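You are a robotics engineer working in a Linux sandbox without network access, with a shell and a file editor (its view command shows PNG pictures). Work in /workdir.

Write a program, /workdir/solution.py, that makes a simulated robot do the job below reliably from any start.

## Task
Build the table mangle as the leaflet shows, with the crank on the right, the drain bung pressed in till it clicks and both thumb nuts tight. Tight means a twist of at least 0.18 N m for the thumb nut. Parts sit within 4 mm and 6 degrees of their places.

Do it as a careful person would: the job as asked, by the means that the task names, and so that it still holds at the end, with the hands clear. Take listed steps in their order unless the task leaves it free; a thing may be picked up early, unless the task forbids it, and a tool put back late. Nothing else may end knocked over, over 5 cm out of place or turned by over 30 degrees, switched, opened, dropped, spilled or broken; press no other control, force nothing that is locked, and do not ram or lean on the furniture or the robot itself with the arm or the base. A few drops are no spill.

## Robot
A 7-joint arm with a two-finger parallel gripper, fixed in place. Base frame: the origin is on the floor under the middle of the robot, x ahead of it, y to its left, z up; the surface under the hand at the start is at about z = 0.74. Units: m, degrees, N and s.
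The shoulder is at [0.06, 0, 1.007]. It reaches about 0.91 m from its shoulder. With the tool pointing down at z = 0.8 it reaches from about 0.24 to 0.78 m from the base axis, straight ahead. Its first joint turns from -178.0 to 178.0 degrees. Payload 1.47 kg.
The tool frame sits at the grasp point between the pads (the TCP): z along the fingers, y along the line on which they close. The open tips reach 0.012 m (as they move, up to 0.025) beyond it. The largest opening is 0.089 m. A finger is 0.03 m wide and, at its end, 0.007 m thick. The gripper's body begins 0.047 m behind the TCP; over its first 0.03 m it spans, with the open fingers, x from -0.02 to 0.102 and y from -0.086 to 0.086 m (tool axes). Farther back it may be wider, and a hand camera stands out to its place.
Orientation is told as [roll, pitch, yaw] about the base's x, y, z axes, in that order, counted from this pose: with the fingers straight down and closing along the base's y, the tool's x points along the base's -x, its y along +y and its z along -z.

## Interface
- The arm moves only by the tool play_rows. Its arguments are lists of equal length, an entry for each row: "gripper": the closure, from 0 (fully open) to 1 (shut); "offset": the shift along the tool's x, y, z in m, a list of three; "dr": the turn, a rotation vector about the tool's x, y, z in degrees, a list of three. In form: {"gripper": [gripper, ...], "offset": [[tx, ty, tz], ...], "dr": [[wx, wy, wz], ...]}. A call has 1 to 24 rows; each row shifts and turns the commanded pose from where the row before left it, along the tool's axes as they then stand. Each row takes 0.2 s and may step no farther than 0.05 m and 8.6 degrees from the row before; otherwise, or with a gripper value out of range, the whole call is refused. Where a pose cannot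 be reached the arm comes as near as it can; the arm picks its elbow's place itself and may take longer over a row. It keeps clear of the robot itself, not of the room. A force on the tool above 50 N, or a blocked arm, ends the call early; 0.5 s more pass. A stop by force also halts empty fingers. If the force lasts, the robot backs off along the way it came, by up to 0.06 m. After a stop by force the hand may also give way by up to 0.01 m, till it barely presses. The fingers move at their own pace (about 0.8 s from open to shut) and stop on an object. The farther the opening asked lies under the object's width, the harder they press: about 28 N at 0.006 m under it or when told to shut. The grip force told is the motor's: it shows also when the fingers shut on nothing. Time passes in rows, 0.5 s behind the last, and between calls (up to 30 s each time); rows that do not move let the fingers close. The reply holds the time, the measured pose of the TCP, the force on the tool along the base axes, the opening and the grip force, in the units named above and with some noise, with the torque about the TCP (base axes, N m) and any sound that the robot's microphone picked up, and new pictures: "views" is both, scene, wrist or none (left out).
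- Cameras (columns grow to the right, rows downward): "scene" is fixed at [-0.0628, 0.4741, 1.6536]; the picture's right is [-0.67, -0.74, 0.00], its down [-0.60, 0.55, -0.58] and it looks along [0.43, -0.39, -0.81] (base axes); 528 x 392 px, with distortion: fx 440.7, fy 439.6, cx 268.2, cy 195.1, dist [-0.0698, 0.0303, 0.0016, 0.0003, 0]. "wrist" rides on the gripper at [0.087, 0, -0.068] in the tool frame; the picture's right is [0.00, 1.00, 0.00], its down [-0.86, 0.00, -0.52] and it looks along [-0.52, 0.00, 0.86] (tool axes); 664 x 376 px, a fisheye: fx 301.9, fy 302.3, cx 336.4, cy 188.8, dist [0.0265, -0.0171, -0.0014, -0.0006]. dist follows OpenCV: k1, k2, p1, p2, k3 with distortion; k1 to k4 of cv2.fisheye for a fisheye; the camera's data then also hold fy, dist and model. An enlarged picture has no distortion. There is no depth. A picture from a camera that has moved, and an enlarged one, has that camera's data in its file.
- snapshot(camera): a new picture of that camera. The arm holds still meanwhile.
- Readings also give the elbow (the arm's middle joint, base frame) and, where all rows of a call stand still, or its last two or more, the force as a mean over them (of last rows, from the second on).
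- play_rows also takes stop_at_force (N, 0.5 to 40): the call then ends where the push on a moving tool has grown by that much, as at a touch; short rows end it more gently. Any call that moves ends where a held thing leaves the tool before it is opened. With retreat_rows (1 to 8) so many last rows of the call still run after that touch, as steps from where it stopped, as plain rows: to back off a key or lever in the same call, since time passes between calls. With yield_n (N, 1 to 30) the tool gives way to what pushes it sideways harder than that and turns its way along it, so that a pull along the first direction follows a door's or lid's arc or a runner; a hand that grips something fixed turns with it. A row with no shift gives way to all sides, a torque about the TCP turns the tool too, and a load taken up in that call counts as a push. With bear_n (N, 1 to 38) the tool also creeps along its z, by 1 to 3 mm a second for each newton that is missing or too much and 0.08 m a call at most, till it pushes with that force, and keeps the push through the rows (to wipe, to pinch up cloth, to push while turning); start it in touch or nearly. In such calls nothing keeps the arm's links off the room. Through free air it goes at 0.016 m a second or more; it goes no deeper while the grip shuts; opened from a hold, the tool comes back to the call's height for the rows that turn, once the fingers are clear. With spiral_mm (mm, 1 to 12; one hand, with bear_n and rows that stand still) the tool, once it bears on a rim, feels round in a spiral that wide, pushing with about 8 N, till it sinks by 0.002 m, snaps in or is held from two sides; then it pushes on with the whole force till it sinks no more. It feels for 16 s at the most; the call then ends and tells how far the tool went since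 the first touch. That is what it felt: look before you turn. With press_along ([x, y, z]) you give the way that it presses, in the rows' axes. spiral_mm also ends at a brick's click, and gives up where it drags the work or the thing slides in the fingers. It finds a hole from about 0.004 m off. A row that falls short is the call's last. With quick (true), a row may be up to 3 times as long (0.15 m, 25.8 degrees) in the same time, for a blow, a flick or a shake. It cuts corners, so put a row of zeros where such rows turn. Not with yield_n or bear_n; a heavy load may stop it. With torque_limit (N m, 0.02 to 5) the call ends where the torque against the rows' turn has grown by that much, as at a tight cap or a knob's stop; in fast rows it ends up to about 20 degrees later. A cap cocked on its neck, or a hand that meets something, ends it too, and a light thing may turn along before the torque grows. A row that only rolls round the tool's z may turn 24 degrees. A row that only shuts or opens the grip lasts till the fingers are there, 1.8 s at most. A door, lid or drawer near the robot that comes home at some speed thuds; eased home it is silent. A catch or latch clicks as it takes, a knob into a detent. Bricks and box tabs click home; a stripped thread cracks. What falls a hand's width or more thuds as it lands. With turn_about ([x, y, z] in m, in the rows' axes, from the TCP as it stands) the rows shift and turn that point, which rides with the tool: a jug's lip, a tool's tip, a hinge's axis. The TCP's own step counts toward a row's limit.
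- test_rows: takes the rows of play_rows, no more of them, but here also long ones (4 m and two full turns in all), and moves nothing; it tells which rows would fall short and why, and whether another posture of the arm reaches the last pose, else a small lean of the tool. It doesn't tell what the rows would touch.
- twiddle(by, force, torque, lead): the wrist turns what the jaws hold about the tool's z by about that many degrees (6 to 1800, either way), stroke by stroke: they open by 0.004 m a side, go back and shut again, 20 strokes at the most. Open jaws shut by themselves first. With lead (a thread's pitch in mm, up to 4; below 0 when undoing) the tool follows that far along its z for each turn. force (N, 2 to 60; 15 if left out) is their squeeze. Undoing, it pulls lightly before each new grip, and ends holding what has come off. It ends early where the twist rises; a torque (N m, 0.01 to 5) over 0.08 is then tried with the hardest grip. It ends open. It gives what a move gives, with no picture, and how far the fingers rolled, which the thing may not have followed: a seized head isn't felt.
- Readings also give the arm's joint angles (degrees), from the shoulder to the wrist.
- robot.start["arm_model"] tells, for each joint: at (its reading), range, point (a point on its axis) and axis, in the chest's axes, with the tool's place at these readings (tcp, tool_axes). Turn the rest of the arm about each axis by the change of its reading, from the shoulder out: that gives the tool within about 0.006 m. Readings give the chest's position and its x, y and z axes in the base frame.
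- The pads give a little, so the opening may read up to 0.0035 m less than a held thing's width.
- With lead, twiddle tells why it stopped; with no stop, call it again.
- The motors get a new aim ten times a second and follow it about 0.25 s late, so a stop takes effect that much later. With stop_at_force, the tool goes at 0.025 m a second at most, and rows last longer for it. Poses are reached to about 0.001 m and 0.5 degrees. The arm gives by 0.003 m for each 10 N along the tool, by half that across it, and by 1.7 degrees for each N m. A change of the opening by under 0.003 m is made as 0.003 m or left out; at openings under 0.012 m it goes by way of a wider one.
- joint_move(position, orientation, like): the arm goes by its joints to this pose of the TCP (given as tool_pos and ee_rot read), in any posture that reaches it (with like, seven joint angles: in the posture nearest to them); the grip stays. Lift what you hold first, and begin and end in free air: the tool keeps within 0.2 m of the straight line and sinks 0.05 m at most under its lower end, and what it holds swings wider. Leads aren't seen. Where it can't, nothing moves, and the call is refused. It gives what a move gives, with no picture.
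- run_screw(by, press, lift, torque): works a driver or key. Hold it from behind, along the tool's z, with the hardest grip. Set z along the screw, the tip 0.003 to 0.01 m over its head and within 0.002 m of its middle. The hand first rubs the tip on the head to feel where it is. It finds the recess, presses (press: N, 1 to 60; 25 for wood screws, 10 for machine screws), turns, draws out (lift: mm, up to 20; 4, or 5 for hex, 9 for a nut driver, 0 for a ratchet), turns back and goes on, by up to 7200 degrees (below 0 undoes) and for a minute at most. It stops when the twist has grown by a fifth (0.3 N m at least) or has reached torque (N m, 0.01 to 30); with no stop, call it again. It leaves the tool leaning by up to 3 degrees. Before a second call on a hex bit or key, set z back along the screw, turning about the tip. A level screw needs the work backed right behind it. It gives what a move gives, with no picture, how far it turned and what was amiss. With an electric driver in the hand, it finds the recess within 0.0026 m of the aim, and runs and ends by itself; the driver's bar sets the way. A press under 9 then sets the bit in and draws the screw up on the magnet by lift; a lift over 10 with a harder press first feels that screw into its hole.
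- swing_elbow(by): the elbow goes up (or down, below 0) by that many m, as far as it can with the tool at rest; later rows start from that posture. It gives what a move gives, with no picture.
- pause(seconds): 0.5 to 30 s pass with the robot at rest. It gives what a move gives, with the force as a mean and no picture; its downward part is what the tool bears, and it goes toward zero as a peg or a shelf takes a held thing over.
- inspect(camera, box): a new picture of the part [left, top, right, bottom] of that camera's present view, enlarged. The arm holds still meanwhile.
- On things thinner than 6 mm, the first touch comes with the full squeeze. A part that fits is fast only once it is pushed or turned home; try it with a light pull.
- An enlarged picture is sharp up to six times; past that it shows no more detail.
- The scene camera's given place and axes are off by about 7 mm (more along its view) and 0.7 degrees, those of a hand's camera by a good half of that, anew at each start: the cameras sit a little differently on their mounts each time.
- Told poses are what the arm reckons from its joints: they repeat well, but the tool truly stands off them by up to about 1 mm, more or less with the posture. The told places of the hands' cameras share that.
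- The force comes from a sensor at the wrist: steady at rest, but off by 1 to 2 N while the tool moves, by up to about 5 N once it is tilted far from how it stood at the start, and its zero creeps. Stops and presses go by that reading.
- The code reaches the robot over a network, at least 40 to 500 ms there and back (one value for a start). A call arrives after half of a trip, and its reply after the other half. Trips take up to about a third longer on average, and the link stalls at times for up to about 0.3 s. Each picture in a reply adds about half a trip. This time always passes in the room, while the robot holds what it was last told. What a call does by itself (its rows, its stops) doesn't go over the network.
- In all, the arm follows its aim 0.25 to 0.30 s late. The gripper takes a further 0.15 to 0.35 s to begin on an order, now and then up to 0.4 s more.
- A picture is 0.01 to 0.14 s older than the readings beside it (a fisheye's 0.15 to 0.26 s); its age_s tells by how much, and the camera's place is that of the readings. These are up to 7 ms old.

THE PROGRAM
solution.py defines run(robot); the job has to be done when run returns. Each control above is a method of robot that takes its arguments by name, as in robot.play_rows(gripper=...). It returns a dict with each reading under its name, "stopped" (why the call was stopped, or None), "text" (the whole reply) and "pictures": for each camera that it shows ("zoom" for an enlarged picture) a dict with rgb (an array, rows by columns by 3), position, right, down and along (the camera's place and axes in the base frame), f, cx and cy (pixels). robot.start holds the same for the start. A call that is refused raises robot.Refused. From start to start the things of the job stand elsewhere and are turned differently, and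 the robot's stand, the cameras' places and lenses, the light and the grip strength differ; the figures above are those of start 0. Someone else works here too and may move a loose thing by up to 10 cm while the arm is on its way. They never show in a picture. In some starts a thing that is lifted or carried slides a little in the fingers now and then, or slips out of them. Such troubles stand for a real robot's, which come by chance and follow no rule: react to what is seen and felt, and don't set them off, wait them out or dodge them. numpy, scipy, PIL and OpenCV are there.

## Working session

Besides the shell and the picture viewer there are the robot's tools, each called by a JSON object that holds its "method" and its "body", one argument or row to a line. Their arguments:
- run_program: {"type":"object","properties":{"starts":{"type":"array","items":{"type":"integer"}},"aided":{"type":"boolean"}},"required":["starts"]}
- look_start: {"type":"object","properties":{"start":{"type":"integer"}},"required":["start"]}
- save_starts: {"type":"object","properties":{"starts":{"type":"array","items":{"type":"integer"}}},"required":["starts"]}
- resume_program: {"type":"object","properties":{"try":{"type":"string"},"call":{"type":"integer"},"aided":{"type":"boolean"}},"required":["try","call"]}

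Start 0 reads:
time: 0.0
tool_pos: [0.4954, 0.0513, 1.0307]
ee_rot: [0.0, 0.0, -0.1]
ft_force: [0.0, 0.0, 0.0]
torque: [0.0, 0.0, 0.0]
finger_gap: 0.0888
grip_force: 0.0
joint angles: [92.7, -33.3, -69.0, 113.1, -31.2, 81.5, -147.4]
elbow: [0.1161, -0.1431, 1.2619]
chest position: [0.0001, -0.0, 1.0072]
chest axes: [[1.0, -0.0004, 0.0], [0.0004, 1.0, 0.0], [0.0, 0.0, 1.0]]
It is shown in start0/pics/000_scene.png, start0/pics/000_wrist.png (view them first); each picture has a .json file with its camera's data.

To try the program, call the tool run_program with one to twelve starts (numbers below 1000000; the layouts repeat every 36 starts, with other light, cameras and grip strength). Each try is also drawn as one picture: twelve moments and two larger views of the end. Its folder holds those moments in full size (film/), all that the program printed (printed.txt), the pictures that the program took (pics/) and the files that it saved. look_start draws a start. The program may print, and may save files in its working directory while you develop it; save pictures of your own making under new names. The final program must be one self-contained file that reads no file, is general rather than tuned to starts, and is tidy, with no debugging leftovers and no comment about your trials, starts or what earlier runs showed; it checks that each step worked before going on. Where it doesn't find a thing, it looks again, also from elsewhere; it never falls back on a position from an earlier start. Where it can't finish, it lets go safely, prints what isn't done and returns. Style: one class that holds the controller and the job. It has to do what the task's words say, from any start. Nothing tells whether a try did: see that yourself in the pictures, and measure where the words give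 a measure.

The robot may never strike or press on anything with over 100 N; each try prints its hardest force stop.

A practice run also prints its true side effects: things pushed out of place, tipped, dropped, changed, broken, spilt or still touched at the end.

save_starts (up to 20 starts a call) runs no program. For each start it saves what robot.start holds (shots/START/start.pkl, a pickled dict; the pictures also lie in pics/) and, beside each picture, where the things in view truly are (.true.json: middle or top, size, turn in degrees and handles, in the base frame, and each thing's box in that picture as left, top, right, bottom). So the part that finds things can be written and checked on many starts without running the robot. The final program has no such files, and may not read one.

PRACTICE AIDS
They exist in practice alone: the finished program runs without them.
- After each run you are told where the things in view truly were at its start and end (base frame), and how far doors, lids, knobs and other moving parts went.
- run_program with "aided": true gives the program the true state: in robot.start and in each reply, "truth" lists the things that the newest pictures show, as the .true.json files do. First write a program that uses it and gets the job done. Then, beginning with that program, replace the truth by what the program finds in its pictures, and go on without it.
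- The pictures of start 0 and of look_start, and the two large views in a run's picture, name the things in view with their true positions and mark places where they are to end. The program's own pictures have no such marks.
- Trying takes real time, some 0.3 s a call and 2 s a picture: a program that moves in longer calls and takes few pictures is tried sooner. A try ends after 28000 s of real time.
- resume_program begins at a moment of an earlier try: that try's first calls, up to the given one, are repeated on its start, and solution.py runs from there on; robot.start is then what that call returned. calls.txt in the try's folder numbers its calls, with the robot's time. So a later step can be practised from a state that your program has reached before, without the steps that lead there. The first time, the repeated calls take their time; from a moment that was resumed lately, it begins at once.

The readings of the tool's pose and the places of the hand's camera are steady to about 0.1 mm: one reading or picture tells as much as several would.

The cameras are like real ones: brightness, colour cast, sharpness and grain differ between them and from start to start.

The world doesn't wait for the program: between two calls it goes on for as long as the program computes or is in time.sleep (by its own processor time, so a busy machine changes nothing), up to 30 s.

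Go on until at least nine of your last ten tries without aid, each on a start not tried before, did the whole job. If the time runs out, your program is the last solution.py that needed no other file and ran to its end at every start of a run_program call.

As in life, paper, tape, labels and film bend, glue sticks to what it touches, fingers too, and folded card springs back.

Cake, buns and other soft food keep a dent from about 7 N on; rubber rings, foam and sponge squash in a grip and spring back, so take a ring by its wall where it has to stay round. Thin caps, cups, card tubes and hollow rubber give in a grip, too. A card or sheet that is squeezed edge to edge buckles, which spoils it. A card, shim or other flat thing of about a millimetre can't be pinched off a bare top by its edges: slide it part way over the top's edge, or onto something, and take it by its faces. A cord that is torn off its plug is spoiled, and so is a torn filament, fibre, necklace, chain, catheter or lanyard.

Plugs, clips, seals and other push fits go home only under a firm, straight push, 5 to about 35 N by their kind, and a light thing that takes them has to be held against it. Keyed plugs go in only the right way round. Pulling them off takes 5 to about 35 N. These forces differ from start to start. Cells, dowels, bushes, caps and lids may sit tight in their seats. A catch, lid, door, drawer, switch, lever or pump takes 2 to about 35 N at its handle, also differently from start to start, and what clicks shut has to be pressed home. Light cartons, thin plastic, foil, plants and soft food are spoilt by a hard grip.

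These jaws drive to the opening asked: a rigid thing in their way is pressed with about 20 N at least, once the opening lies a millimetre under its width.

```bash
cd /workdir; ls -laR . | head -50; cat start0/pics/*.json; nproc; free -g; python3 -c "import cv2, numpy, scipy, sys; print(cv2.__version__, numpy.__version__, scipy.__version__, sys.version)"
```

```text
.:
total 16
drwxr-xr-x  4 agent agent 4096 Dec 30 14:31 .
drwxr-xr-x 22 root  root  4096 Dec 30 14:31 ..
drwxr-xr-x  2 agent agent 4096 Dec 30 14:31 pics
drwxr-xr-x  3 agent agent 4096 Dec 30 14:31 start0

./pics:
total 8
drwxr-xr-x 2 agent agent 4096 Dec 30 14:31 .
drwxr-xr-x 4 agent agent 4096 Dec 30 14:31 ..

./start0:
total 12
drwxr-xr-x 3 agent agent 4096 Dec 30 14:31 .
drwxr-xr-x 4 agent agent 4096 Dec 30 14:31 ..
drwxr-xr-x 2 agent agent 4096 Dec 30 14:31 pics

./start0/pics:
total 672
drwxr-xr-x 2 agent agent   4096 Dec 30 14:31 .
drwxr-xr-x 3 agent agent   4096 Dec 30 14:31 ..
-rw-r--r-- 1 agent agent    276 Jan  1  1970 000_scene.json
-rw-r--r-- 1 agent agent 300933 Jan  1  1970 000_scene.png
-rw-r--r-- 1 agent agent    273 Jan  1  1970 000_wrist.json
-rw-r--r-- 1 agent agent 365705 Jan  1  1970 000_wrist.png
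{"position": [-0.0628, 0.4741, 1.6536], "right": [-0.6742, -0.7385, 0.0], "down": [-0.599, 0.5468, -0.5849], "along": [0.432, -0.3943, -0.8111], "f": 440.7, "cx": 268.2, "cy": 195.1, "fy": 439.6, "dist": [-0.0698, 0.0303, 0.0016, 0.0003, 0], "model": "radial", "age_s": 0.031}{"position": [0.4098, 0.0509, 1.0989], "right": [0.0019, 1.0, 0.0001], "down": [0.8553, -0.0017, 0.5181], "along": [0.5181, -0.001, -0.8553], "f": 301.9, "cx": 336.4, "cy": 188.8, "fy": 302.3, "dist": [0.0265, -0.0171, -0.0014, -0.0006], "model": "fisheye", "age_s": 0.169}2
               total        used        free      shared  buff/cache   available
Mem:               3           0           3           0           0           3
Swap:              0           0           0
4.12.0 2.3.5 1.16.1 3.13.15 (main, Aug  5 2026, 12:25:43) [GCC 15.3.0]
```

View /workdir/start0/pics/000_scene.png

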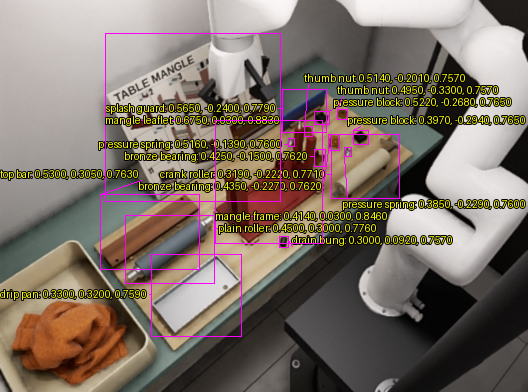

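View /workdir/start0/pics/000_wrist.png

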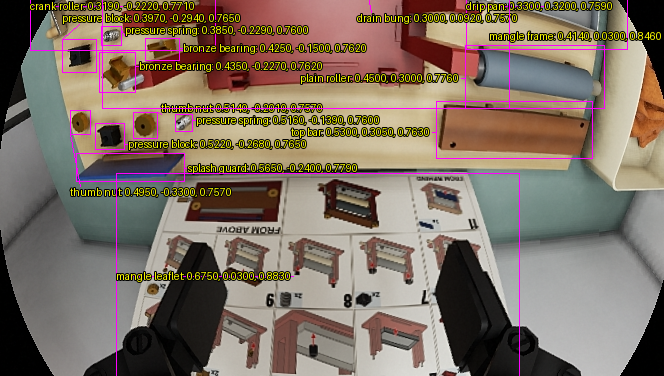

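{"method": "save_starts", "body": {
  "starts": [0,1,2,3,4,5,6,7,8,9,10,11,12,13,14,15,16,17,18,19]
}}

```text
shots/0: start.pkl, pics/000_scene.true.json, pics/000_wrist.true.json
shots/1: start.pkl, pics/000_scene.true.json, pics/000_wrist.true.json
shots/2: start.pkl, pics/000_scene.true.json, pics/000_wrist.true.json
shots/3: start.pkl, pics/000_scene.true.json, pics/000_wrist.true.json
shots/4: start.pkl, pics/000_scene.true.json, pics/000_wrist.true.json
shots/5: start.pkl, pics/000_scene.true.json, pics/000_wrist.true.json
shots/6: start.pkl, pics/000_scene.true.json, pics/000_wrist.true.json
shots/7: start.pkl, pics/000_scene.true.json, pics/000_wrist.true.json
shots/8: start.pkl, pics/000_scene.true.json, pics/000_wrist.true.json
shots/9: start.pkl, pics/000_scene.true.json, pics/000_wrist.true.json
shots/10: start.pkl, pics/000_scene.true.json, pics/000_wrist.true.json
shots/11: start.pkl, pics/000_scene.true.json, pics/000_wrist.true.json
shots/12: start.pkl, pics/000_scene.true.json, pics/000_wrist.true.json
shots/13: start.pkl, pics/000_scene.true.json, pics/000_wrist.true.json
shots/14: start.pkl, pics/000_scene.true.json, pics/000_wrist.true.json
shots/15: start.pkl, pics/000_scene.true.json, pics/000_wrist.true.json
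shots/16: start.pkl, pics/000_scene.true.json, pics/000_wrist.true.json
shots/17: start.pkl, pics/000_scene.true.json, pics/000_wrist.true.json
shots/18: start.pkl, pics/000_scene.true.json, pics/000_wrist.true.json
shots/19: start.pkl, pics/000_scene.true.json, pics/000_wrist.true.json
```

{"method": "look_start", "body": {
  "start": 1
}}

```text
time: 0.0
tool_pos: [0.2612, 0.2887, 1.0361]
ee_rot: [0.0, 0.0, -0.1]
ft_force: [0.0, 0.0, 0.0]
torque: [0.0, 0.0, 0.0]
finger_gap: 0.0888
grip_force: 0.1
joint angles: [54.9, -24.8, 0.2, 129.5, 0.1, 75.3, -124.9]
elbow: [0.0171, -0.0609, 1.2949]
chest position: [-0.0, 0.0001, 1.0071]
chest axes: [[1.0, -0.0004, 0.0], [0.0004, 1.0, 0.0], [0.0, 0.0, 1.0]]
pictures: runs/002_start1/pics/000_scene.png, runs/002_start1/pics/000_wrist.png
```

```bash
cd /workdir; ls -R shots/0 runs; cat shots/0/pics/000_scene.true.json; echo; python3 -c "
import pickle
d=pickle.load(open('shots/0/start.pkl','rb'))
for k,v in d.items():
    if k=='pictures':
        for c,p in v.items(): print(c,{a:(b if a!='rgb' else b.shape) for a,b in p.items()})
    else: print(k,v)
"
```

```text
runs:
002_start1

runs/002_start1:
pics

runs/002_start1/pics:
000_scene.json
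000_scene.png
000_wrist.json
000_wrist.png

shots/0:
pics
start.pkl

shots/0/pics:
000_scene.json
000_scene.png
000_scene.true.json
000_wrist.json
000_wrist.png
000_wrist.true.json
{"time_s": 0.0, "things": [{"name": "drip pan", "centre": [0.33, 0.32, 0.759], "size": [0.176, 0.086, 0.02], "yaw": -90.0, "tilt": 0, "foot_top_z": [0.749, 0.769], "box": [151, 254, 241, 336]}, {"name": "crank roller", "centre": [0.319, -0.222, 0.771], "size": [0.074, 0.044, 0.287], "yaw": 0.0, "tilt": 90, "foot_top_z": [0.737, 0.804], "box": [331, 134, 399, 198]}, {"name": "plain roller", "centre": [0.45, 0.3, 0.776], "size": [0.044, 0.044, 0.228], "yaw": -7.0, "tilt": 90, "foot_top_z": [0.754, 0.798], "box": [125, 215, 214, 283]}, {"name": "bronze bearing", "centre": [0.425, -0.15, 0.762], "size": [0.025, 0.031, 0.026], "yaw": -90.0, "tilt": 0, "foot_top_z": [0.749, 0.775], "box": [314, 149, 325, 166]}, {"name": "pressure block", "centre": [0.522, -0.268, 0.765], "size": [0.025, 0.031, 0.033], "yaw": 176.0, "tilt": 0, "foot_top_z": [0.749, 0.782], "box": [314, 111, 329, 124]}, {"name": "pressure spring", "centre": [0.516, -0.139, 0.76], "size": [0.016, 0.016, 0.022], "yaw": 144.0, "tilt": 0, "foot_top_z": [0.749, 0.771], "box": [288, 138, 294, 146]}, {"name": "bronze bearing", "centre": [0.435, -0.227, 0.762], "size": [0.025, 0.031, 0.026], "yaw": 41.0, "tilt": 0, "foot_top_z": [0.749, 0.775], "box": [328, 134, 339, 150]}, {"name": "pressure block", "centre": [0.397, -0.294, 0.765], "size": [0.025, 0.031, 0.033], "yaw": 174.0, "tilt": 0, "foot_top_z": [0.749, 0.782], "box": [353, 130, 368, 144]}, {"name": "pressure spring", "centre": [0.385, -0.229, 0.76], "size": [0.016, 0.016, 0.022], "yaw": 107.0, "tilt": 0, "foot_top_z": [0.749, 0.771], "box": [344, 147, 351, 156]}, {"name": "top bar", "centre":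 [0.53, 0.305, 0.763], "size": [0.24, 0.056, 0.012], "yaw": -90.0, "tilt": 0, "foot_top_z": [0.757, 0.769], "box": [100, 194, 199, 269]}, {"name": "splash guard", "centre": [0.565, -0.24, 0.779], "size": [0.17, 0.005, 0.06], "yaw": -90.0, "tilt": 0, "foot_top_z": [0.749, 0.809], "box": [282, 89, 326, 132]}, {"name": "thumb nut", "centre": [0.514, -0.201, 0.757], "size": [0.03, 0.03, 0.016], "yaw": 12.0, "tilt": 0, "foot_top_z": [0.749, 0.765], "box": [304, 126, 312, 136]}, {"name": "thumb nut", "centre": [0.495, -0.33, 0.757], "size": [0.03, 0.03, 0.016], "yaw": -90.0, "tilt": 0, "foot_top_z": [0.749, 0.765], "box": [337, 109, 347, 119]}, {"name": "drain bung", "centre": [0.3, 0.092, 0.757], "size": [0.017, 0.017, 0.026], "yaw": 50.0, "tilt": 90, "foot_top_z": [0.749, 0.766], "box": [279, 236, 288, 247]}, {"name": "mangle leaflet", "centre": [0.675, 0.03, 0.883], "size": [0.42, 0.145, 0.287], "yaw": -90.0, "tilt": 0, "foot_top_z": [0.74, 1.027], "box": [105, 33, 280, 201]}, {"name": "mangle frame", "centre": [0.414, 0.03, 0.846], "size": [0.25, 0.128, 0.195], "yaw": -90.0, "tilt": 0, "foot_top_z": [0.749, 0.944], "box": [215, 120, 322, 243]}]}
stopped None
text time: 0.0
tool_pos: [0.4954, 0.0513, 1.0307]
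ee_rot: [0.0, 0.0, -0.1]
ft_force: [0.0, 0.0, 0.0]
torque: [0.0, 0.0, 0.0]
finger_gap: 0.0888
grip_force: 0.0
joint angles: [92.7, -33.3, -69.0, 113.1, -31.2, 81.5, -147.4]
elbow: [0.1161, -0.1431, 1.2619]
chest position: [0.0001, -0.0, 1.0072]
chest axes: [[1.0, -0.0004, 0.0], [0.0004, 1.0, 0.0], [0.0, 0.0, 1.0]]
time 0.0
tool_pos [0.4954, 0.0513, 1.0307]
ee_rot [0.0, 0.0, -0.1]
ft_force [0.0, 0.0, 0.0]
torque [0.0, 0.0, 0.0]
finger_gap 0.0888
grip_force 0.0
joint angles [92.7, -33.3, -69.0, 113.1, -31.2, 81.5, -147.4]
elbow [0.1161, -0.1431, 1.2619]
chest position [0.0001, -0.0, 1.0072]
chest axes [[1.0, -0.0004, 0.0], [0.0004, 1.0, 0.0], [0.0, 0.0, 1.0]]
scene {'position': array([-0.0628,  0.4741,  1.6536]), 'right': array([-0.6742, -0.7385,  0.    ]), 'down': array([-0.599 ,  0.5468, -0.5849]), 'along': array([ 0.432 , -0.3943, -0.8111]), 'f': 440.7, 'cx': 268.2, 'cy': 195.1, 'fy': 439.6, 'dist': array([-0.0698,  0.0303,  0.0016,  0.0003,  0.    ]), 'model': 'radial', 'age_s': 0.031, 'rgb': (392, 528, 3)}
wrist {'position': array([0.4098, 0.0509, 1.0989]), 'right': array([1.9e-03, 1.0e+00, 1.0e-04]), 'down': array([ 0.8553, -0.0017,  0.5181]), 'along': array([ 0.5181, -0.001 , -0.8553]), 'f': 301.9, 'cx': 336.4, 'cy': 188.8, 'fy': 302.3, 'dist': array([ 0.0265, -0.0171, -0.0014, -0.0006]), 'model': 'fisheye', 'age_s': 0.169, 'rgb': (376, 664, 3)}
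arm_model {'at': [92.73, -33.28, -68.98, 113.09, -31.22, 81.52, -147.44], 'range': [[-175.0, 175.0], [-116.0, 118.0], [-175.0, 175.0], [-3.0, 181.0], [-175.0, 175.0], [-95.0, 178.0], [-175.0, 175.0]], 'point': [[0.06, 0.0, 0.0], [0.06, 0.0, 0.0], [0.0677, -0.1606, 0.245], [0.1159, -0.1425, 0.2553], [0.4314, 0.0109, 0.2706], [0.4314, 0.0109, 0.2706], [0.4956, 0.0517, 0.1736]], 'axis': [[0.0, 0.0, 1.0], [-0.9989, -0.0477, 0.0], [0.0262, -0.5481, 0.836], [-0.3954, 0.7624, 0.5122], [0.8343, 0.5314, -0.1469], [-0.5373, 0.8434, -0.0006], [0.0008, -0.0002, -1.0]], 'slides': [False, False, False, False, False, False, False], 'tcp': [0.4957, 0.0516, 0.0238], 'tool_axes': [[-1.0, 0.001, -0.0008], [0.001, 1.0, -0.0002], [0.0008, -0.0002, -1.0]]}
```

View /workdir/runs/002_start1/pics/000_scene.png

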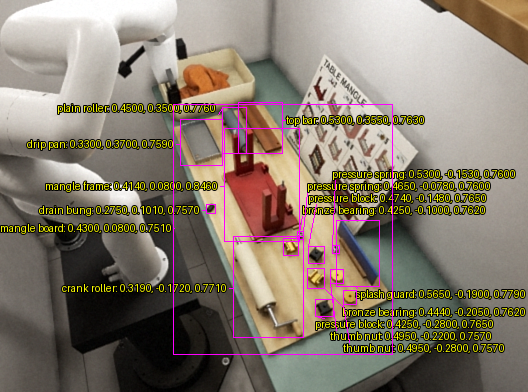

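{"method": "save_starts", "body": {
  "starts": [20,21,22,23,24,25,26,27,28,29,30,31,32,33,34,35]
}}

```text
shots/20: start.pkl, pics/000_scene.true.json, pics/000_wrist.true.json
shots/21: start.pkl, pics/000_scene.true.json, pics/000_wrist.true.json
shots/22: start.pkl, pics/000_scene.true.json, pics/000_wrist.true.json
shots/23: start.pkl, pics/000_scene.true.json, pics/000_wrist.true.json
shots/24: start.pkl, pics/000_scene.true.json, pics/000_wrist.true.json
shots/25: start.pkl, pics/000_scene.true.json, pics/000_wrist.true.json
shots/26: start.pkl, pics/000_scene.true.json, pics/000_wrist.true.json
shots/27: start.pkl, pics/000_scene.true.json, pics/000_wrist.true.json
shots/28: start.pkl, pics/000_scene.true.json, pics/000_wrist.true.json
shots/29: start.pkl, pics/000_scene.true.json, pics/000_wrist.true.json
shots/30: start.pkl, pics/000_scene.true.json, pics/000_wrist.true.json
shots/31: start.pkl, pics/000_scene.true.json, pics/000_wrist.true.json
shots/32: start.pkl, pics/000_scene.true.json, pics/000_wrist.true.json
shots/33: start.pkl, pics/000_scene.true.json, pics/000_wrist.true.json
shots/34: start.pkl, pics/000_scene.true.json, pics/000_wrist.true.json
shots/35: start.pkl, pics/000_scene.true.json, pics/000_wrist.true.json
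```

```bash
cd /workdir; cat > tab.py <<'E'
import json,pickle,collections,numpy as np
rows=collections.defaultdict(list)
for s in range(36):
    th={}
    for c in ('scene','wrist'):
        for t in json.load(open(f'shots/{s}/pics/000_{c}.true.json'))['things']:
            th[(t['name'],tuple(t['centre']))]=t
    fr=[t for t in th.values() if t['name']=='mangle frame']
    d=pickle.load(open(f'shots/{s}/start.pkl','rb'))
    print(s,d['tool_pos'],d['ee_rot'],d['pictures']['scene']['position'],fr[0]['centre'] if fr else None,fr[0]['yaw'] if fr else None,len(th),d['chest position'])
    for t in th.values(): rows[t['name']].append((s,t,fr[0] if fr else None))
for n,r in rows.items():
    print(n,set(tuple(t['size']) for s,t,f in r))
    for s,t,f in r[:24]:
        if f: print('   ',s,np.round(np.array(t['centre'])-np.array(f['centre']),3),t['centre'][2],t['yaw'],t['tilt'])
E
python3 tab.py
```

```text
0 [0.4954, 0.0513, 1.0307] [0.0, 0.0, -0.1] [-0.0628  0.4741  1.6536] [0.414, 0.03, 0.846] -90.0 16 [0.0001, -0.0, 1.0072]
1 [0.2612, 0.2887, 1.0361] [0.0, 0.0, -0.1] [ 0.1552 -0.53    1.6196] [0.414, 0.08, 0.846] -90.0 16 [-0.0, 0.0001, 1.0071]
2 [0.4455, -0.1516, 1.0832] [0.0, 0.0, 0.0] [0.0043 0.5451 1.6112] [0.514, 0.03, 0.846] -90.0 16 [0.0001, -0.0001, 1.0069]
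3 [0.3486, 0.4047, 1.1205] [0.0, 0.0, 0.0] [ 0.44   -0.491   1.3722] [0.307, 0.349, 0.846] -45.0 16 [-0.0, 0.0001, 1.0069]
4 [0.0998, -0.5043, 1.116] [0.0, 0.1, 0.0] [-0.391  -0.3508  1.5382] None None 14 [-0.0, 0.0001, 1.0069]
5 [0.169, 0.4296, 1.0731] [0.0, 0.0, 0.0] [ 0.4814 -0.2966  1.6001] [0.342, 0.385, 0.846] -45.0 16 [-0.0001, 0.0002, 1.007]
6 [0.2397, 0.2719, 1.0888] [0.0, 0.0, 0.1] [ 0.3676 -0.3988  1.5027] [0.413, 0.385, 0.846] -45.0 16 [-0.0002, 0.0001, 1.0069]
7 [0.4429, -0.2609, 1.0923] [-0.1, 0.0, 0.2] [0.1795 0.2212 1.8093] [0.464, 0.03, 0.846] -90.0 15 [-0.0, 0.0003, 1.0071]
8 [0.3825, 0.2607, 1.0581] [0.0, 0.0, 0.0] [ 0.5939 -0.4225  1.5778] [0.448, 0.279, 0.846] -45.0 16 [0.0001, 0.0, 1.007]
9 [0.3583, 0.3078, 1.116] [0.1, -0.1, 0.0] [ 0.4297 -0.3817  1.3911] [0.307, 0.42, 0.846] -45.0 16 [0.0, 0.0001, 1.0069]
10 [0.3654, -0.1401, 1.1077] [0.0, 0.0, 0.0] [-0.0619 -0.5694  1.4608] [0.414, 0.08, 0.846] -90.0 16 [-0.0001, 0.0, 1.0068]
11 [0.4368, -0.0846, 1.116] [0.0, 0.0, 0.0] [-0.4645 -0.4499  1.5161] None None 16 [0.0002, 0.0001, 1.0069]
12 [0.4269, 0.3214, 1.067] [0.0, -0.1, 0.0] [ 0.1505 -0.6065  1.5863] None None 16 [0.0001, -0.0001, 1.007]
13 [0.4503, -0.1067, 1.0384] [0.0, -0.1, -0.1] [-0.1241 -0.4103  1.4257] [0.464, 0.13, 0.846] -90.0 16 [-0.0002, 0.0001, 1.0072]
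14 [-0.0337, 0.4584, 1.0435] [0.0, 0.1, -0.1] [ 0.2492 -0.2761  1.5379] [0.307, 0.491, 0.846] -45.0 15 [0.0, 0.0, 1.0071]
15 [0.463, -0.0015, 1.019] [0.0, 0.0, 0.1] [0.2223 0.6472 1.284 ] [0.378, 0.349, 0.846] -45.0 14 [0.0001, 0.0001, 1.0069]
16 [0.3347, -0.3198, 1.1164] [0.0, -0.1, -0.1] [-0.0583  0.5028  1.6638] None None 14 [0.0001, -0.0, 1.007]
17 [0.1188, 0.4608, 1.0827] [0.0, 0.0, 0.0] [ 0.4788 -0.4487  1.5633] None None 16 [0.0001, -0.0001, 1.0071]
18 [0.3681, -0.0232, 1.099] [0.0, 0.0, 0.0] [-0.2767  0.5202  1.4512] [0.364, -0.02, 0.846] -90.0 16 [-0.0001, -0.0001, 1.007]
19 [0.4369, -0.2653, 1.1072] [-0.1, 0.0, 0.1] [-0.1095  0.403   1.5743] [0.464, -0.07, 0.846] -90.0 16 [0.0002, 0.0001, 1.0071]
20 [0.3865, 0.0615, 1.0967] [0.0, 0.1, -0.1] [0.0052 0.5671 1.6244] [0.414, 0.03, 0.846] -90.0 16 [0.0001, -0.0001, 1.0068]
21 [0.0671, 0.4633, 1.0587] [0.0, 0.0, 0.0] [ 0.5338 -0.3269  1.4999] [0.307, 0.42, 0.846] -45.0 16 [-0.0001, 0.0002, 1.007]
22 [0.4606, 0.2056, 1.0742] [0.0, 0.0, 0.0] [ 0.3963 -0.4237  1.4245] [0.378, 0.42, 0.846] -45.0 16 [0.0001, -0.0, 1.0069]
23 [0.4802, -0.2164, 1.1082] [0.0, 0.0, 0.0] [-0.0748 -0.68    1.4489] [0.414, -0.02, 0.846] -90.0 16 [0.0, 0.0002, 1.007]
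24 [0.1067, 0.3961, 1.0673] [-0.1, 0.0, 0.0] [ 0.3559 -0.2788  1.6185] [0.378, 0.42, 0.846] -45.0 16 [0.0, -0.0001, 1.0068]
25 [0.0981, -0.456, 1.0587] [0.0, 0.0, 0.1] [ 0.1634 -0.013   1.8314] [0.349, -0.307, 0.846] -135.0 16 [0.0, -0.0, 1.007]
26 [0.4233, -0.0018, 1.034] [0.5, 0.0, -0.1] [-0.3246  0.3564  1.6078] None None 14 [0.0, 0.0, 1.007]
27 [0.3616, 0.1241, 1.1222] [0.0, 0.0, 0.1] [ 0.5284 -0.3856  1.5109] [0.307, 0.349, 0.846] -45.0 16 [0.0001, -0.0001, 1.007]
28 [0.4541, 0.0894, 1.044] [0.1, 0.0, -0.1] [ 0.1667 -0.6268  1.4945] [0.564, 0.03, 0.846] -90.0 16 [0.0001, 0.0, 1.0071]
29 [0.3963, 0.0839, 1.0548] [0.0, 0.0, 0.0] [-0.2421  0.3594  1.6761] [0.378, 0.349, 0.846] -45.0 16 [0.0001, -0.0001, 1.007]
30 [0.3894, -0.0438, 1.0975] [0.0, 0.0, 0.0] [0.2048 0.3183 1.8348] [0.464, 0.13, 0.846] -90.0 16 [0.0, -0.0001, 1.0071]
31 [0.4104, -0.2072, 1.1052] [-0.1, 0.0, 0.0] [ 0.0794 -0.7158  1.4489] [0.514, -0.02, 0.846] -90.0 16 [-0.0, 0.0001, 1.007]
32 [0.3894, -0.0288, 1.1143] [0.2, 0.0, 0.1] [ 0.0971 -0.6907  1.511 ] [0.564, -0.07, 0.846] -90.0 16 [0.0, 0.0002, 1.0072]
33 [0.4146, 0.2265, 1.0564] [-0.1, 0.0, 0.0] [-0.1362 -0.5519  1.4943] [0.414, -0.02, 0.846] -90.0 16 [0.0002, 0.0, 1.007]
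34 [-0.0417, 0.3653, 1.0841] [0.0, 0.0, 0.0] [ 0.2581 -0.1792  1.6669] [0.271, 0.455, 0.846] -45.0 15 [0.0001, -0.0001, 1.0071]
35 [0.4538, -0.0898, 1.0472] [0.3, -0.1, -0.3] [ 0.1856 -0.5526  1.6215] [0.514, 0.03, 0.846] -90.0 16 [-0.0, -0.0001, 1.0069]
drip pan {(0.176, 0.086, 0.02)}
    0 [-0.084  0.29  -0.087] 0.759 -90.0 0
    1 [-0.084  0.29  -0.087] 0.759 -90.0 0
    2 [-0.084  0.29  -0.087] 0.759 -90.0 0
    3 [-0.272  0.132 -0.087] 0.759 128.0 0
    5 [-0.264  0.145 -0.087] 0.759 -45.0 0
    6 [-0.258  0.163 -0.087] 0.759 -46.0 0
    7 [-0.084  0.29  -0.087] 0.759 -90.0 0
    8 [-0.264  0.145 -0.087] 0.759 -45.0 0
    9 [-0.265  0.146 -0.087] 0.759 -45.0 0
    10 [-0.073  0.301 -0.087] 0.759 -74.0 0
    13 [-0.084  0.29  -0.087] 0.759 -90.0 0
    14 [-0.265  0.145 -0.087] 0.759 -45.0 0
    15 [-0.265  0.146 -0.087] 0.759 -45.0 0
    18 [-0.084  0.29  -0.087] 0.759 -90.0 0
    19 [-0.092  0.262 -0.087] 0.759 85.0 0
    20 [-0.084  0.29  -0.087] 0.759 -90.0 0
    21 [-0.248  0.115 -0.087] 0.759 -34.0 0
    22 [-0.265  0.146 -0.087] 0.759 -45.0 0
    23 [-0.084  0.29  -0.087] 0.759 -90.0 0
crank roller {(0.074, 0.044, 0.287)}
    0 [-0.095 -0.252 -0.075] 0.771 0.0 90
    1 [-0.095 -0.252 -0.075] 0.771 0.0 90
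    2 [-0.095 -0.252 -0.075] 0.771 0.0 90
    3 [ 0.111 -0.245 -0.075] 0.771 45.0 90
    5 [ 0.111 -0.245 -0.075] 0.771 45.0 90
    6 [ 0.111 -0.245 -0.075] 0.771 45.0 90
    7 [-0.095 -0.252 -0.075] 0.771 0.0 90
    8 [ 0.111 -0.245 -0.075] 0.771 45.0 90
    9 [ 0.111 -0.245 -0.075] 0.771 45.0 90
    10 [-0.095 -0.252 -0.075] 0.771 0.0 90
    13 [-0.095 -0.252 -0.075] 0.771 0.0 90
    14 [ 0.111 -0.245 -0.075] 0.771 45.0 90
    15 [ 0.11  -0.245 -0.075] 0.771 45.0 90
    18 [-0.095 -0.252 -0.075] 0.771 0.0 90
    19 [-0.095 -0.252 -0.075] 0.771 0.0 90
    20 [-0.095 -0.252 -0.075] 0.771 0.0 90
    21 [ 0.111 -0.245 -0.075] 0.771 45.0 90
    22 [ 0.11  -0.245 -0.075] 0.771 45.0 90
    23 [-0.095 -0.252 -0.075] 0.771 0.0 90
plain roller {(0.044, 0.044, 0.228)}
    0 [ 0.036  0.27  -0.07 ] 0.776 -7.0 90
    1 [ 0.036  0.27  -0.07 ] 0.776 0.0 90
    2 [ 0.036  0.27  -0.07 ] 0.776 0.0 90
    3 [-0.166  0.217 -0.07 ] 0.776 45.0 90
    5 [-0.165  0.216 -0.07 ] 0.776 45.0 90
    6 [-0.166  0.216 -0.07 ] 0.776 45.0 90
    7 [ 0.036  0.27  -0.07 ] 0.776 0.0 90
    8 [-0.165  0.216 -0.07 ] 0.776 38.0 90
    9 [-0.166  0.216 -0.07 ] 0.776 45.0 90
    10 [ 0.036  0.27  -0.07 ] 0.776 0.0 90
    13 [ 0.036  0.27  -0.07 ] 0.776 0.0 90
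    14 [-0.166  0.216 -0.07 ] 0.776 45.0 90
    15 [-0.166  0.217 -0.07 ] 0.776 45.0 90
    18 [ 0.036  0.27  -0.07 ] 0.776 0.0 90
    19 [ 0.036  0.27  -0.07 ] 0.776 0.0 90
    20 [ 0.036  0.27  -0.07 ] 0.776 0.0 90
    21 [-0.166  0.216 -0.07 ] 0.776 45.0 90
    22 [-0.166  0.216 -0.07 ] 0.776 45.0 90
    23 [ 0.036  0.27  -0.07 ] 0.776 0.0 90
bronze bearing {(0.025, 0.031, 0.026)}
    0 [ 0.011 -0.18  -0.084] 0.762 -90.0 0
    0 [ 0.021 -0.257 -0.084] 0.762 41.0 0
    1 [ 0.011 -0.18  -0.084] 0.762 -90.0 0
    1 [ 0.03  -0.285 -0.084] 0.762 23.0 0
    2 [ 0.011 -0.18  -0.084] 0.762 -90.0 0
    2 [ 0.056 -0.219 -0.084] 0.762 -96.0 0
    3 [ 0.195 -0.011 -0.084] 0.762 -51.0 0
    3 [ 0.259 -0.239 -0.084] 0.762 -66.0 0
    5 [ 0.135 -0.12  -0.084] 0.762 -45.0 0
    5 [ 0.167 -0.197 -0.084] 0.762 -48.0 0
    6 [ 0.135 -0.12  -0.084] 0.762 -45.0 0
    6 [ 0.172 -0.154 -0.084] 0.762 -64.0 0
    7 [ 0.011 -0.18  -0.084] 0.762 -90.0 0
    7 [-0.019 -0.226 -0.084] 0.762 93.0 0
    8 [ 0.111 -0.125 -0.084] 0.762 -36.0 0
    8 [ 0.207 -0.149 -0.084] 0.762 -40.0 0
    9 [ 0.11  -0.124 -0.084] 0.762 -88.0 0
    9 [ 0.148 -0.165 -0.084] 0.762 12.0 0
    10 [-0.021 -0.189 -0.084] 0.762 96.0 0
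    10 [ 0.011 -0.24  -0.084] 0.762 -90.0 0
pressure block {(0.025, 0.031, 0.033)}
    0 [ 0.108 -0.298 -0.081] 0.765 176.0 0
    0 [-0.017 -0.324 -0.081] 0.765 174.0 0
    1 [ 0.06  -0.228 -0.081] 0.765 -63.0 0
    1 [ 0.011 -0.36  -0.081] 0.765 -90.0 0
    2 [-0.008 -0.294 -0.081] 0.765 18.0 0
    2 [-0.002 -0.357 -0.081] 0.765 11.0 0
    3 [ 0.22  -0.204 -0.081] 0.765 -45.0 0
    3 [ 0.292 -0.201 -0.081] 0.765 41.0 0
    5 [ 0.235 -0.087 -0.081] 0.765 150.0 0
    5 [ 0.252 -0.249 -0.081] 0.765 28.0 0
    6 [ 0.22  -0.205 -0.081] 0.765 -45.0 0
    6 [ 0.262 -0.247 -0.081] 0.765 -45.0 0
    7 [ 0.011 -0.3   -0.081] 0.765 -90.0 0
    7 [ 0.056 -0.287 -0.081] 0.765 9.0 0
    8 [ 0.219 -0.221 -0.081] 0.765 148.0 0
    8 [ 0.263 -0.247 -0.081] 0.765 -45.0 0
    9 [ 0.266 -0.208 -0.081] 0.765 -9.0 0
    9 [ 0.241 -0.262 -0.081] 0.765 -109.0 0
    10 [ 0.011 -0.3   -0.081] 0.765 -90.0 0
    10 [-0.008 -0.357 -0.081] 0.765 33.0 0
pressure spring {(0.016, 0.016, 0.022)}
    0 [ 0.102 -0.169 -0.086] 0.76 144.0 0
    0 [-0.029 -0.259 -0.086] 0.76 107.0 0
    1 [ 0.051 -0.158 -0.086] 0.76 48.0 0
    1 [ 0.116 -0.233 -0.086] 0.76 39.0 0
    2 [ 0.092 -0.151 -0.086] 0.76 151.0 0
    2 [ 0.096 -0.226 -0.086] 0.76 77.0 0
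    3 [ 0.195 -0.099 -0.086] 0.76 -3.0 0
    3 [ 0.235 -0.275 -0.086] 0.76 -47.0 0
    5 [ 0.208 -0.037 -0.086] 0.76 -33.0 0
    5 [ 0.19  -0.118 -0.086] 0.76 -152.0 0
    6 [ 0.206 -0.012 -0.086] 0.76 -171.0 0
    6 [ 0.23  -0.077 -0.086] 0.76 -20.0 0
    7 [ 0.089 -0.153 -0.086] 0.76 -22.0 0
    7 [-0.031 -0.369 -0.086] 0.76 99.0 0
    8 [ 0.186 -0.05  -0.086] 0.76 115.0 0
    8 [ 0.227 -0.113 -0.086] 0.76 -45.0 0
    9 [ 0.225 -0.062 -0.086] 0.76 45.0 0
    9 [ 0.184 -0.115 -0.086] 0.76 94.0 0
    10 [ 0.161 -0.376 -0.086] 0.76 99.0 0
    10 [ 0.123 -0.314 -0.086] 0.76 60.0 0
top bar {(0.24, 0.056, 0.012)}
    0 [ 0.116  0.275 -0.083] 0.763 -90.0 0
    1 [ 0.116  0.275 -0.083] 0.763 -90.0 0
    2 [ 0.135  0.29  -0.083] 0.763 88.0 0
    3 [-0.078  0.249 -0.083] 0.763 138.0 0
    5 [-0.112  0.276 -0.083] 0.763 -45.0 0
    6 [-0.113  0.276 -0.083] 0.763 -45.0 0
    7 [ 0.117  0.247 -0.083] 0.763 89.0 0
    8 [-0.112  0.276 -0.083] 0.763 -45.0 0
    9 [-0.027  0.191 -0.086] 0.76 135.0 3
    10 [ 0.116  0.275 -0.083] 0.763 -90.0 0
    13 [ 0.116  0.214 -0.083] 0.763 -92.0 4
    14 [-0.113  0.276 -0.083] 0.763 -45.0 0
    15 [-0.113  0.277 -0.083] 0.763 -45.0 0
    18 [ 0.127  0.262 -0.083] 0.763 84.0 0
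    19 [ 0.116  0.275 -0.083] 0.763 -90.0 0
    20 [ 0.116  0.275 -0.083] 0.763 -90.0 0
    21 [-0.113  0.276 -0.083] 0.763 -45.0 0
    22 [-0.113  0.277 -0.083] 0.763 -45.0 0
    23 [ 0.116  0.275 -0.083] 0.763 -90.0 0
splash guard {(0.17, 0.005, 0.06)}
    0 [ 0.151 -0.27  -0.067] 0.779 -90.0 0
    1 [ 0.151 -0.27  -0.067] 0.779 -90.0 0
    2 [ 0.151 -0.27  -0.067] 0.779 -90.0 0
    3 [ 0.298 -0.084 -0.067] 0.779 -45.0 0
    5 [ 0.298 -0.084 -0.067] 0.779 -45.0 0
    6 [ 0.298 -0.084 -0.067] 0.779 -45.0 0
    7 [ 0.151 -0.27  -0.067] 0.779 -90.0 0
    8 [ 0.298 -0.084 -0.067] 0.779 -45.0 0
    9 [ 0.298 -0.084 -0.067] 0.779 -45.0 0
    10 [ 0.151 -0.27  -0.067] 0.779 -90.0 0
    13 [ 0.151 -0.27  -0.067] 0.779 -90.0 0
    14 [ 0.297 -0.084 -0.067] 0.779 -45.0 0
    15 [ 0.297 -0.084 -0.067] 0.779 -45.0 0
    18 [ 0.151 -0.27  -0.067] 0.779 -90.0 0
    19 [ 0.151 -0.27  -0.067] 0.779 -90.0 0
    20 [ 0.151 -0.27  -0.067] 0.779 -90.0 0
    21 [ 0.298 -0.084 -0.067] 0.779 -45.0 0
    22 [ 0.297 -0.084 -0.067] 0.779 -45.0 0
    23 [ 0.151 -0.27  -0.067] 0.779 -90.0 0
thumb nut {(0.03, 0.03, 0.016)}
    0 [ 0.1   -0.231 -0.089] 0.757 12.0 0
    0 [ 0.081 -0.36  -0.089] 0.757 -90.0 0
    1 [ 0.081 -0.3   -0.089] 0.757 -90.0 0
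    1 [ 0.081 -0.36  -0.089] 0.757 -90.0 0
    2 [ 0.056 -0.318 -0.089] 0.757 140.0 0
    2 [ 0.115 -0.349 -0.089] 0.757 159.0 0
    3 [ 0.274 -0.116 -0.089] 0.757 13.0 0
    3 [ 0.327 -0.16  -0.089] 0.757 -34.0 0
    5 [ 0.287 -0.138 -0.089] 0.757 67.0 0
    5 [ 0.312 -0.198 -0.089] 0.757 -45.0 0
    6 [ 0.292 -0.127 -0.089] 0.757 -118.0 0
    6 [ 0.312 -0.197 -0.089] 0.757 -45.0 0
    7 [ 0.113 -0.263 -0.089] 0.757 -154.0 0
    7 [ 0.081 -0.36  -0.089] 0.757 -90.0 0
    8 [ 0.27  -0.155 -0.089] 0.757 -45.0 0
    8 [ 0.325 -0.171 -0.089] 0.757 -100.0 0
    9 [ 0.285 -0.122 -0.089] 0.757 -41.0 0
    9 [ 0.322 -0.187 -0.089] 0.757 12.0 0
    10 [ 0.081 -0.3   -0.089] 0.757 -90.0 0
    10 [ 0.081 -0.36  -0.089] 0.757 -90.0 0
drain bung {(0.017, 0.017, 0.026)}
    0 [-0.114  0.062 -0.089] 0.757 50.0 90
    1 [-0.139  0.021 -0.089] 0.757 126.0 90
    2 [-0.135  0.018 -0.089] 0.757 -171.0 90
    3 [-0.203 -0.004 -0.089] 0.757 91.0 90
    5 [-0.152 -0.019 -0.089] 0.757 165.0 90
    6 [-0.187  0.004 -0.089] 0.757 -124.0 90
    7 [-0.109  0.081 -0.089] 0.757 123.0 90
    8 [-0.194  0.039 -0.084] 0.762 -45.0 0
    9 [-0.102 -0.08  -0.089] 0.757 -125.0 90
    10 [-0.127  0.156 -0.089] 0.757 70.0 90
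    13 [-0.134  0.112 -0.088] 0.758 137.0 90
    14 [-0.111 -0.066 -0.089] 0.757 -141.0 90
    15 [-0.142 -0.044 -0.089] 0.757 114.0 90
    18 [-0.109  0.127 -0.089] 0.757 144.0 90
    19 [-0.122  0.149 -0.089] 0.757 84.0 90
    20 [-0.11   0.07  -0.089] 0.757 137.0 90
    21 [-0.164 -0.038 -0.089] 0.757 119.0 90
    22 [-0.103 -0.058 -0.089] 0.757 -121.0 90
    23 [-0.116  0.019 -0.089] 0.757 -166.0 90
mangle leaflet {(0.42, 0.145, 0.287)}
    0 [0.261 0.    0.037] 0.883 -90.0 0
    3 [0.184 0.185 0.037] 0.883 -45.0 0
    18 [0.261 0.    0.037] 0.883 -90.0 0
    23 [0.261 0.    0.037] 0.883 -90.0 0
mangle frame {(0.25, 0.128, 0.195)}
    0 [0. 0. 0.] 0.846 -90.0 0
    1 [0. 0. 0.] 0.846 -90.0 0
    2 [0. 0. 0.] 0.846 -90.0 0
    3 [0. 0. 0.] 0.846 -45.0 0
    5 [0. 0. 0.] 0.846 -45.0 0
    6 [0. 0. 0.] 0.846 -45.0 0
    7 [0. 0. 0.] 0.846 -90.0 0
    8 [0. 0. 0.] 0.846 -45.0 0
    9 [0. 0. 0.] 0.846 -45.0 0
    10 [0. 0. 0.] 0.846 -90.0 0
    13 [0. 0. 0.] 0.846 -90.0 0
    14 [0. 0. 0.] 0.846 -45.0 0
    15 [0. 0. 0.] 0.846 -45.0 0
    18 [0. 0. 0.] 0.846 -90.0 0
    19 [0. 0. 0.] 0.846 -90.0 0
    20 [0. 0. 0.] 0.846 -90.0 0
    21 [0. 0. 0.] 0.846 -45.0 0
    22 [0. 0. 0.] 0.846 -45.0 0
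    23 [0. 0. 0.] 0.846 -90.0 0
    24 [0. 0. 0.] 0.846 -45.0 0
    25 [0. 0. 0.] 0.846 -135.0 0
    27 [0. 0. 0.] 0.846 -45.0 0
    28 [0. 0. 0.] 0.846 -90.0 0
    29 [0. 0. 0.] 0.846 -45.0 0
mangle board {(0.8, 0.33, 0.023)}
    1 [ 0.016  0.    -0.095] 0.751 -90.0 0
    2 [ 0.016  0.    -0.095] 0.751 -90.0 0
    5 [ 0.012  0.011 -0.095] 0.751 -45.0 0
    6 [ 0.011  0.011 -0.095] 0.751 -45.0 0
    8 [ 0.012  0.011 -0.095] 0.751 -45.0 0
    9 [ 0.011  0.011 -0.095] 0.751 -45.0 0
    10 [ 0.016  0.    -0.095] 0.751 -90.0 0
    13 [ 0.016  0.    -0.095] 0.751 -90.0 0
    18 [ 0.016  0.    -0.095] 0.751 -90.0 0
    19 [ 0.016  0.    -0.095] 0.751 -90.0 0
    20 [ 0.016  0.    -0.095] 0.751 -90.0 0
    21 [ 0.011  0.011 -0.095] 0.751 -45.0 0
    22 [ 0.011  0.011 -0.095] 0.751 -45.0 0
    24 [ 0.011  0.011 -0.095] 0.751 -45.0 0
    25 [ 0.012 -0.011 -0.095] 0.751 -135.0 0
    27 [ 0.011  0.012 -0.095] 0.751 -45.0 0
    28 [ 0.016  0.    -0.095] 0.751 -90.0 0
    29 [ 0.011  0.012 -0.095] 0.751 -45.0 0
    30 [ 0.016  0.    -0.095] 0.751 -90.0 0
    31 [ 0.016  0.    -0.095] 0.751 -90.0 0
    32 [ 0.016  0.    -0.095] 0.751 -90.0 0
    33 [ 0.016  0.    -0.095] 0.751 -90.0 0
    35 [ 0.016  0.    -0.095] 0.751 -90.0 0Traceback (most recent call last):
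  File "/workdir/tab.py", line 13, in <module>
    print(n,set(tuple(t['size']) for s,t,f in r))
            ~~~^^^^^^^^^^^^^^^^^^^^^^^^^^^^^^^^^
  File "/workdir/tab.py", line 13, in <genexpr>
    print(n,set(tuple(t['size']) for s,t,f in r))
                      ~^^^^^^^^
KeyError: 'size'
```

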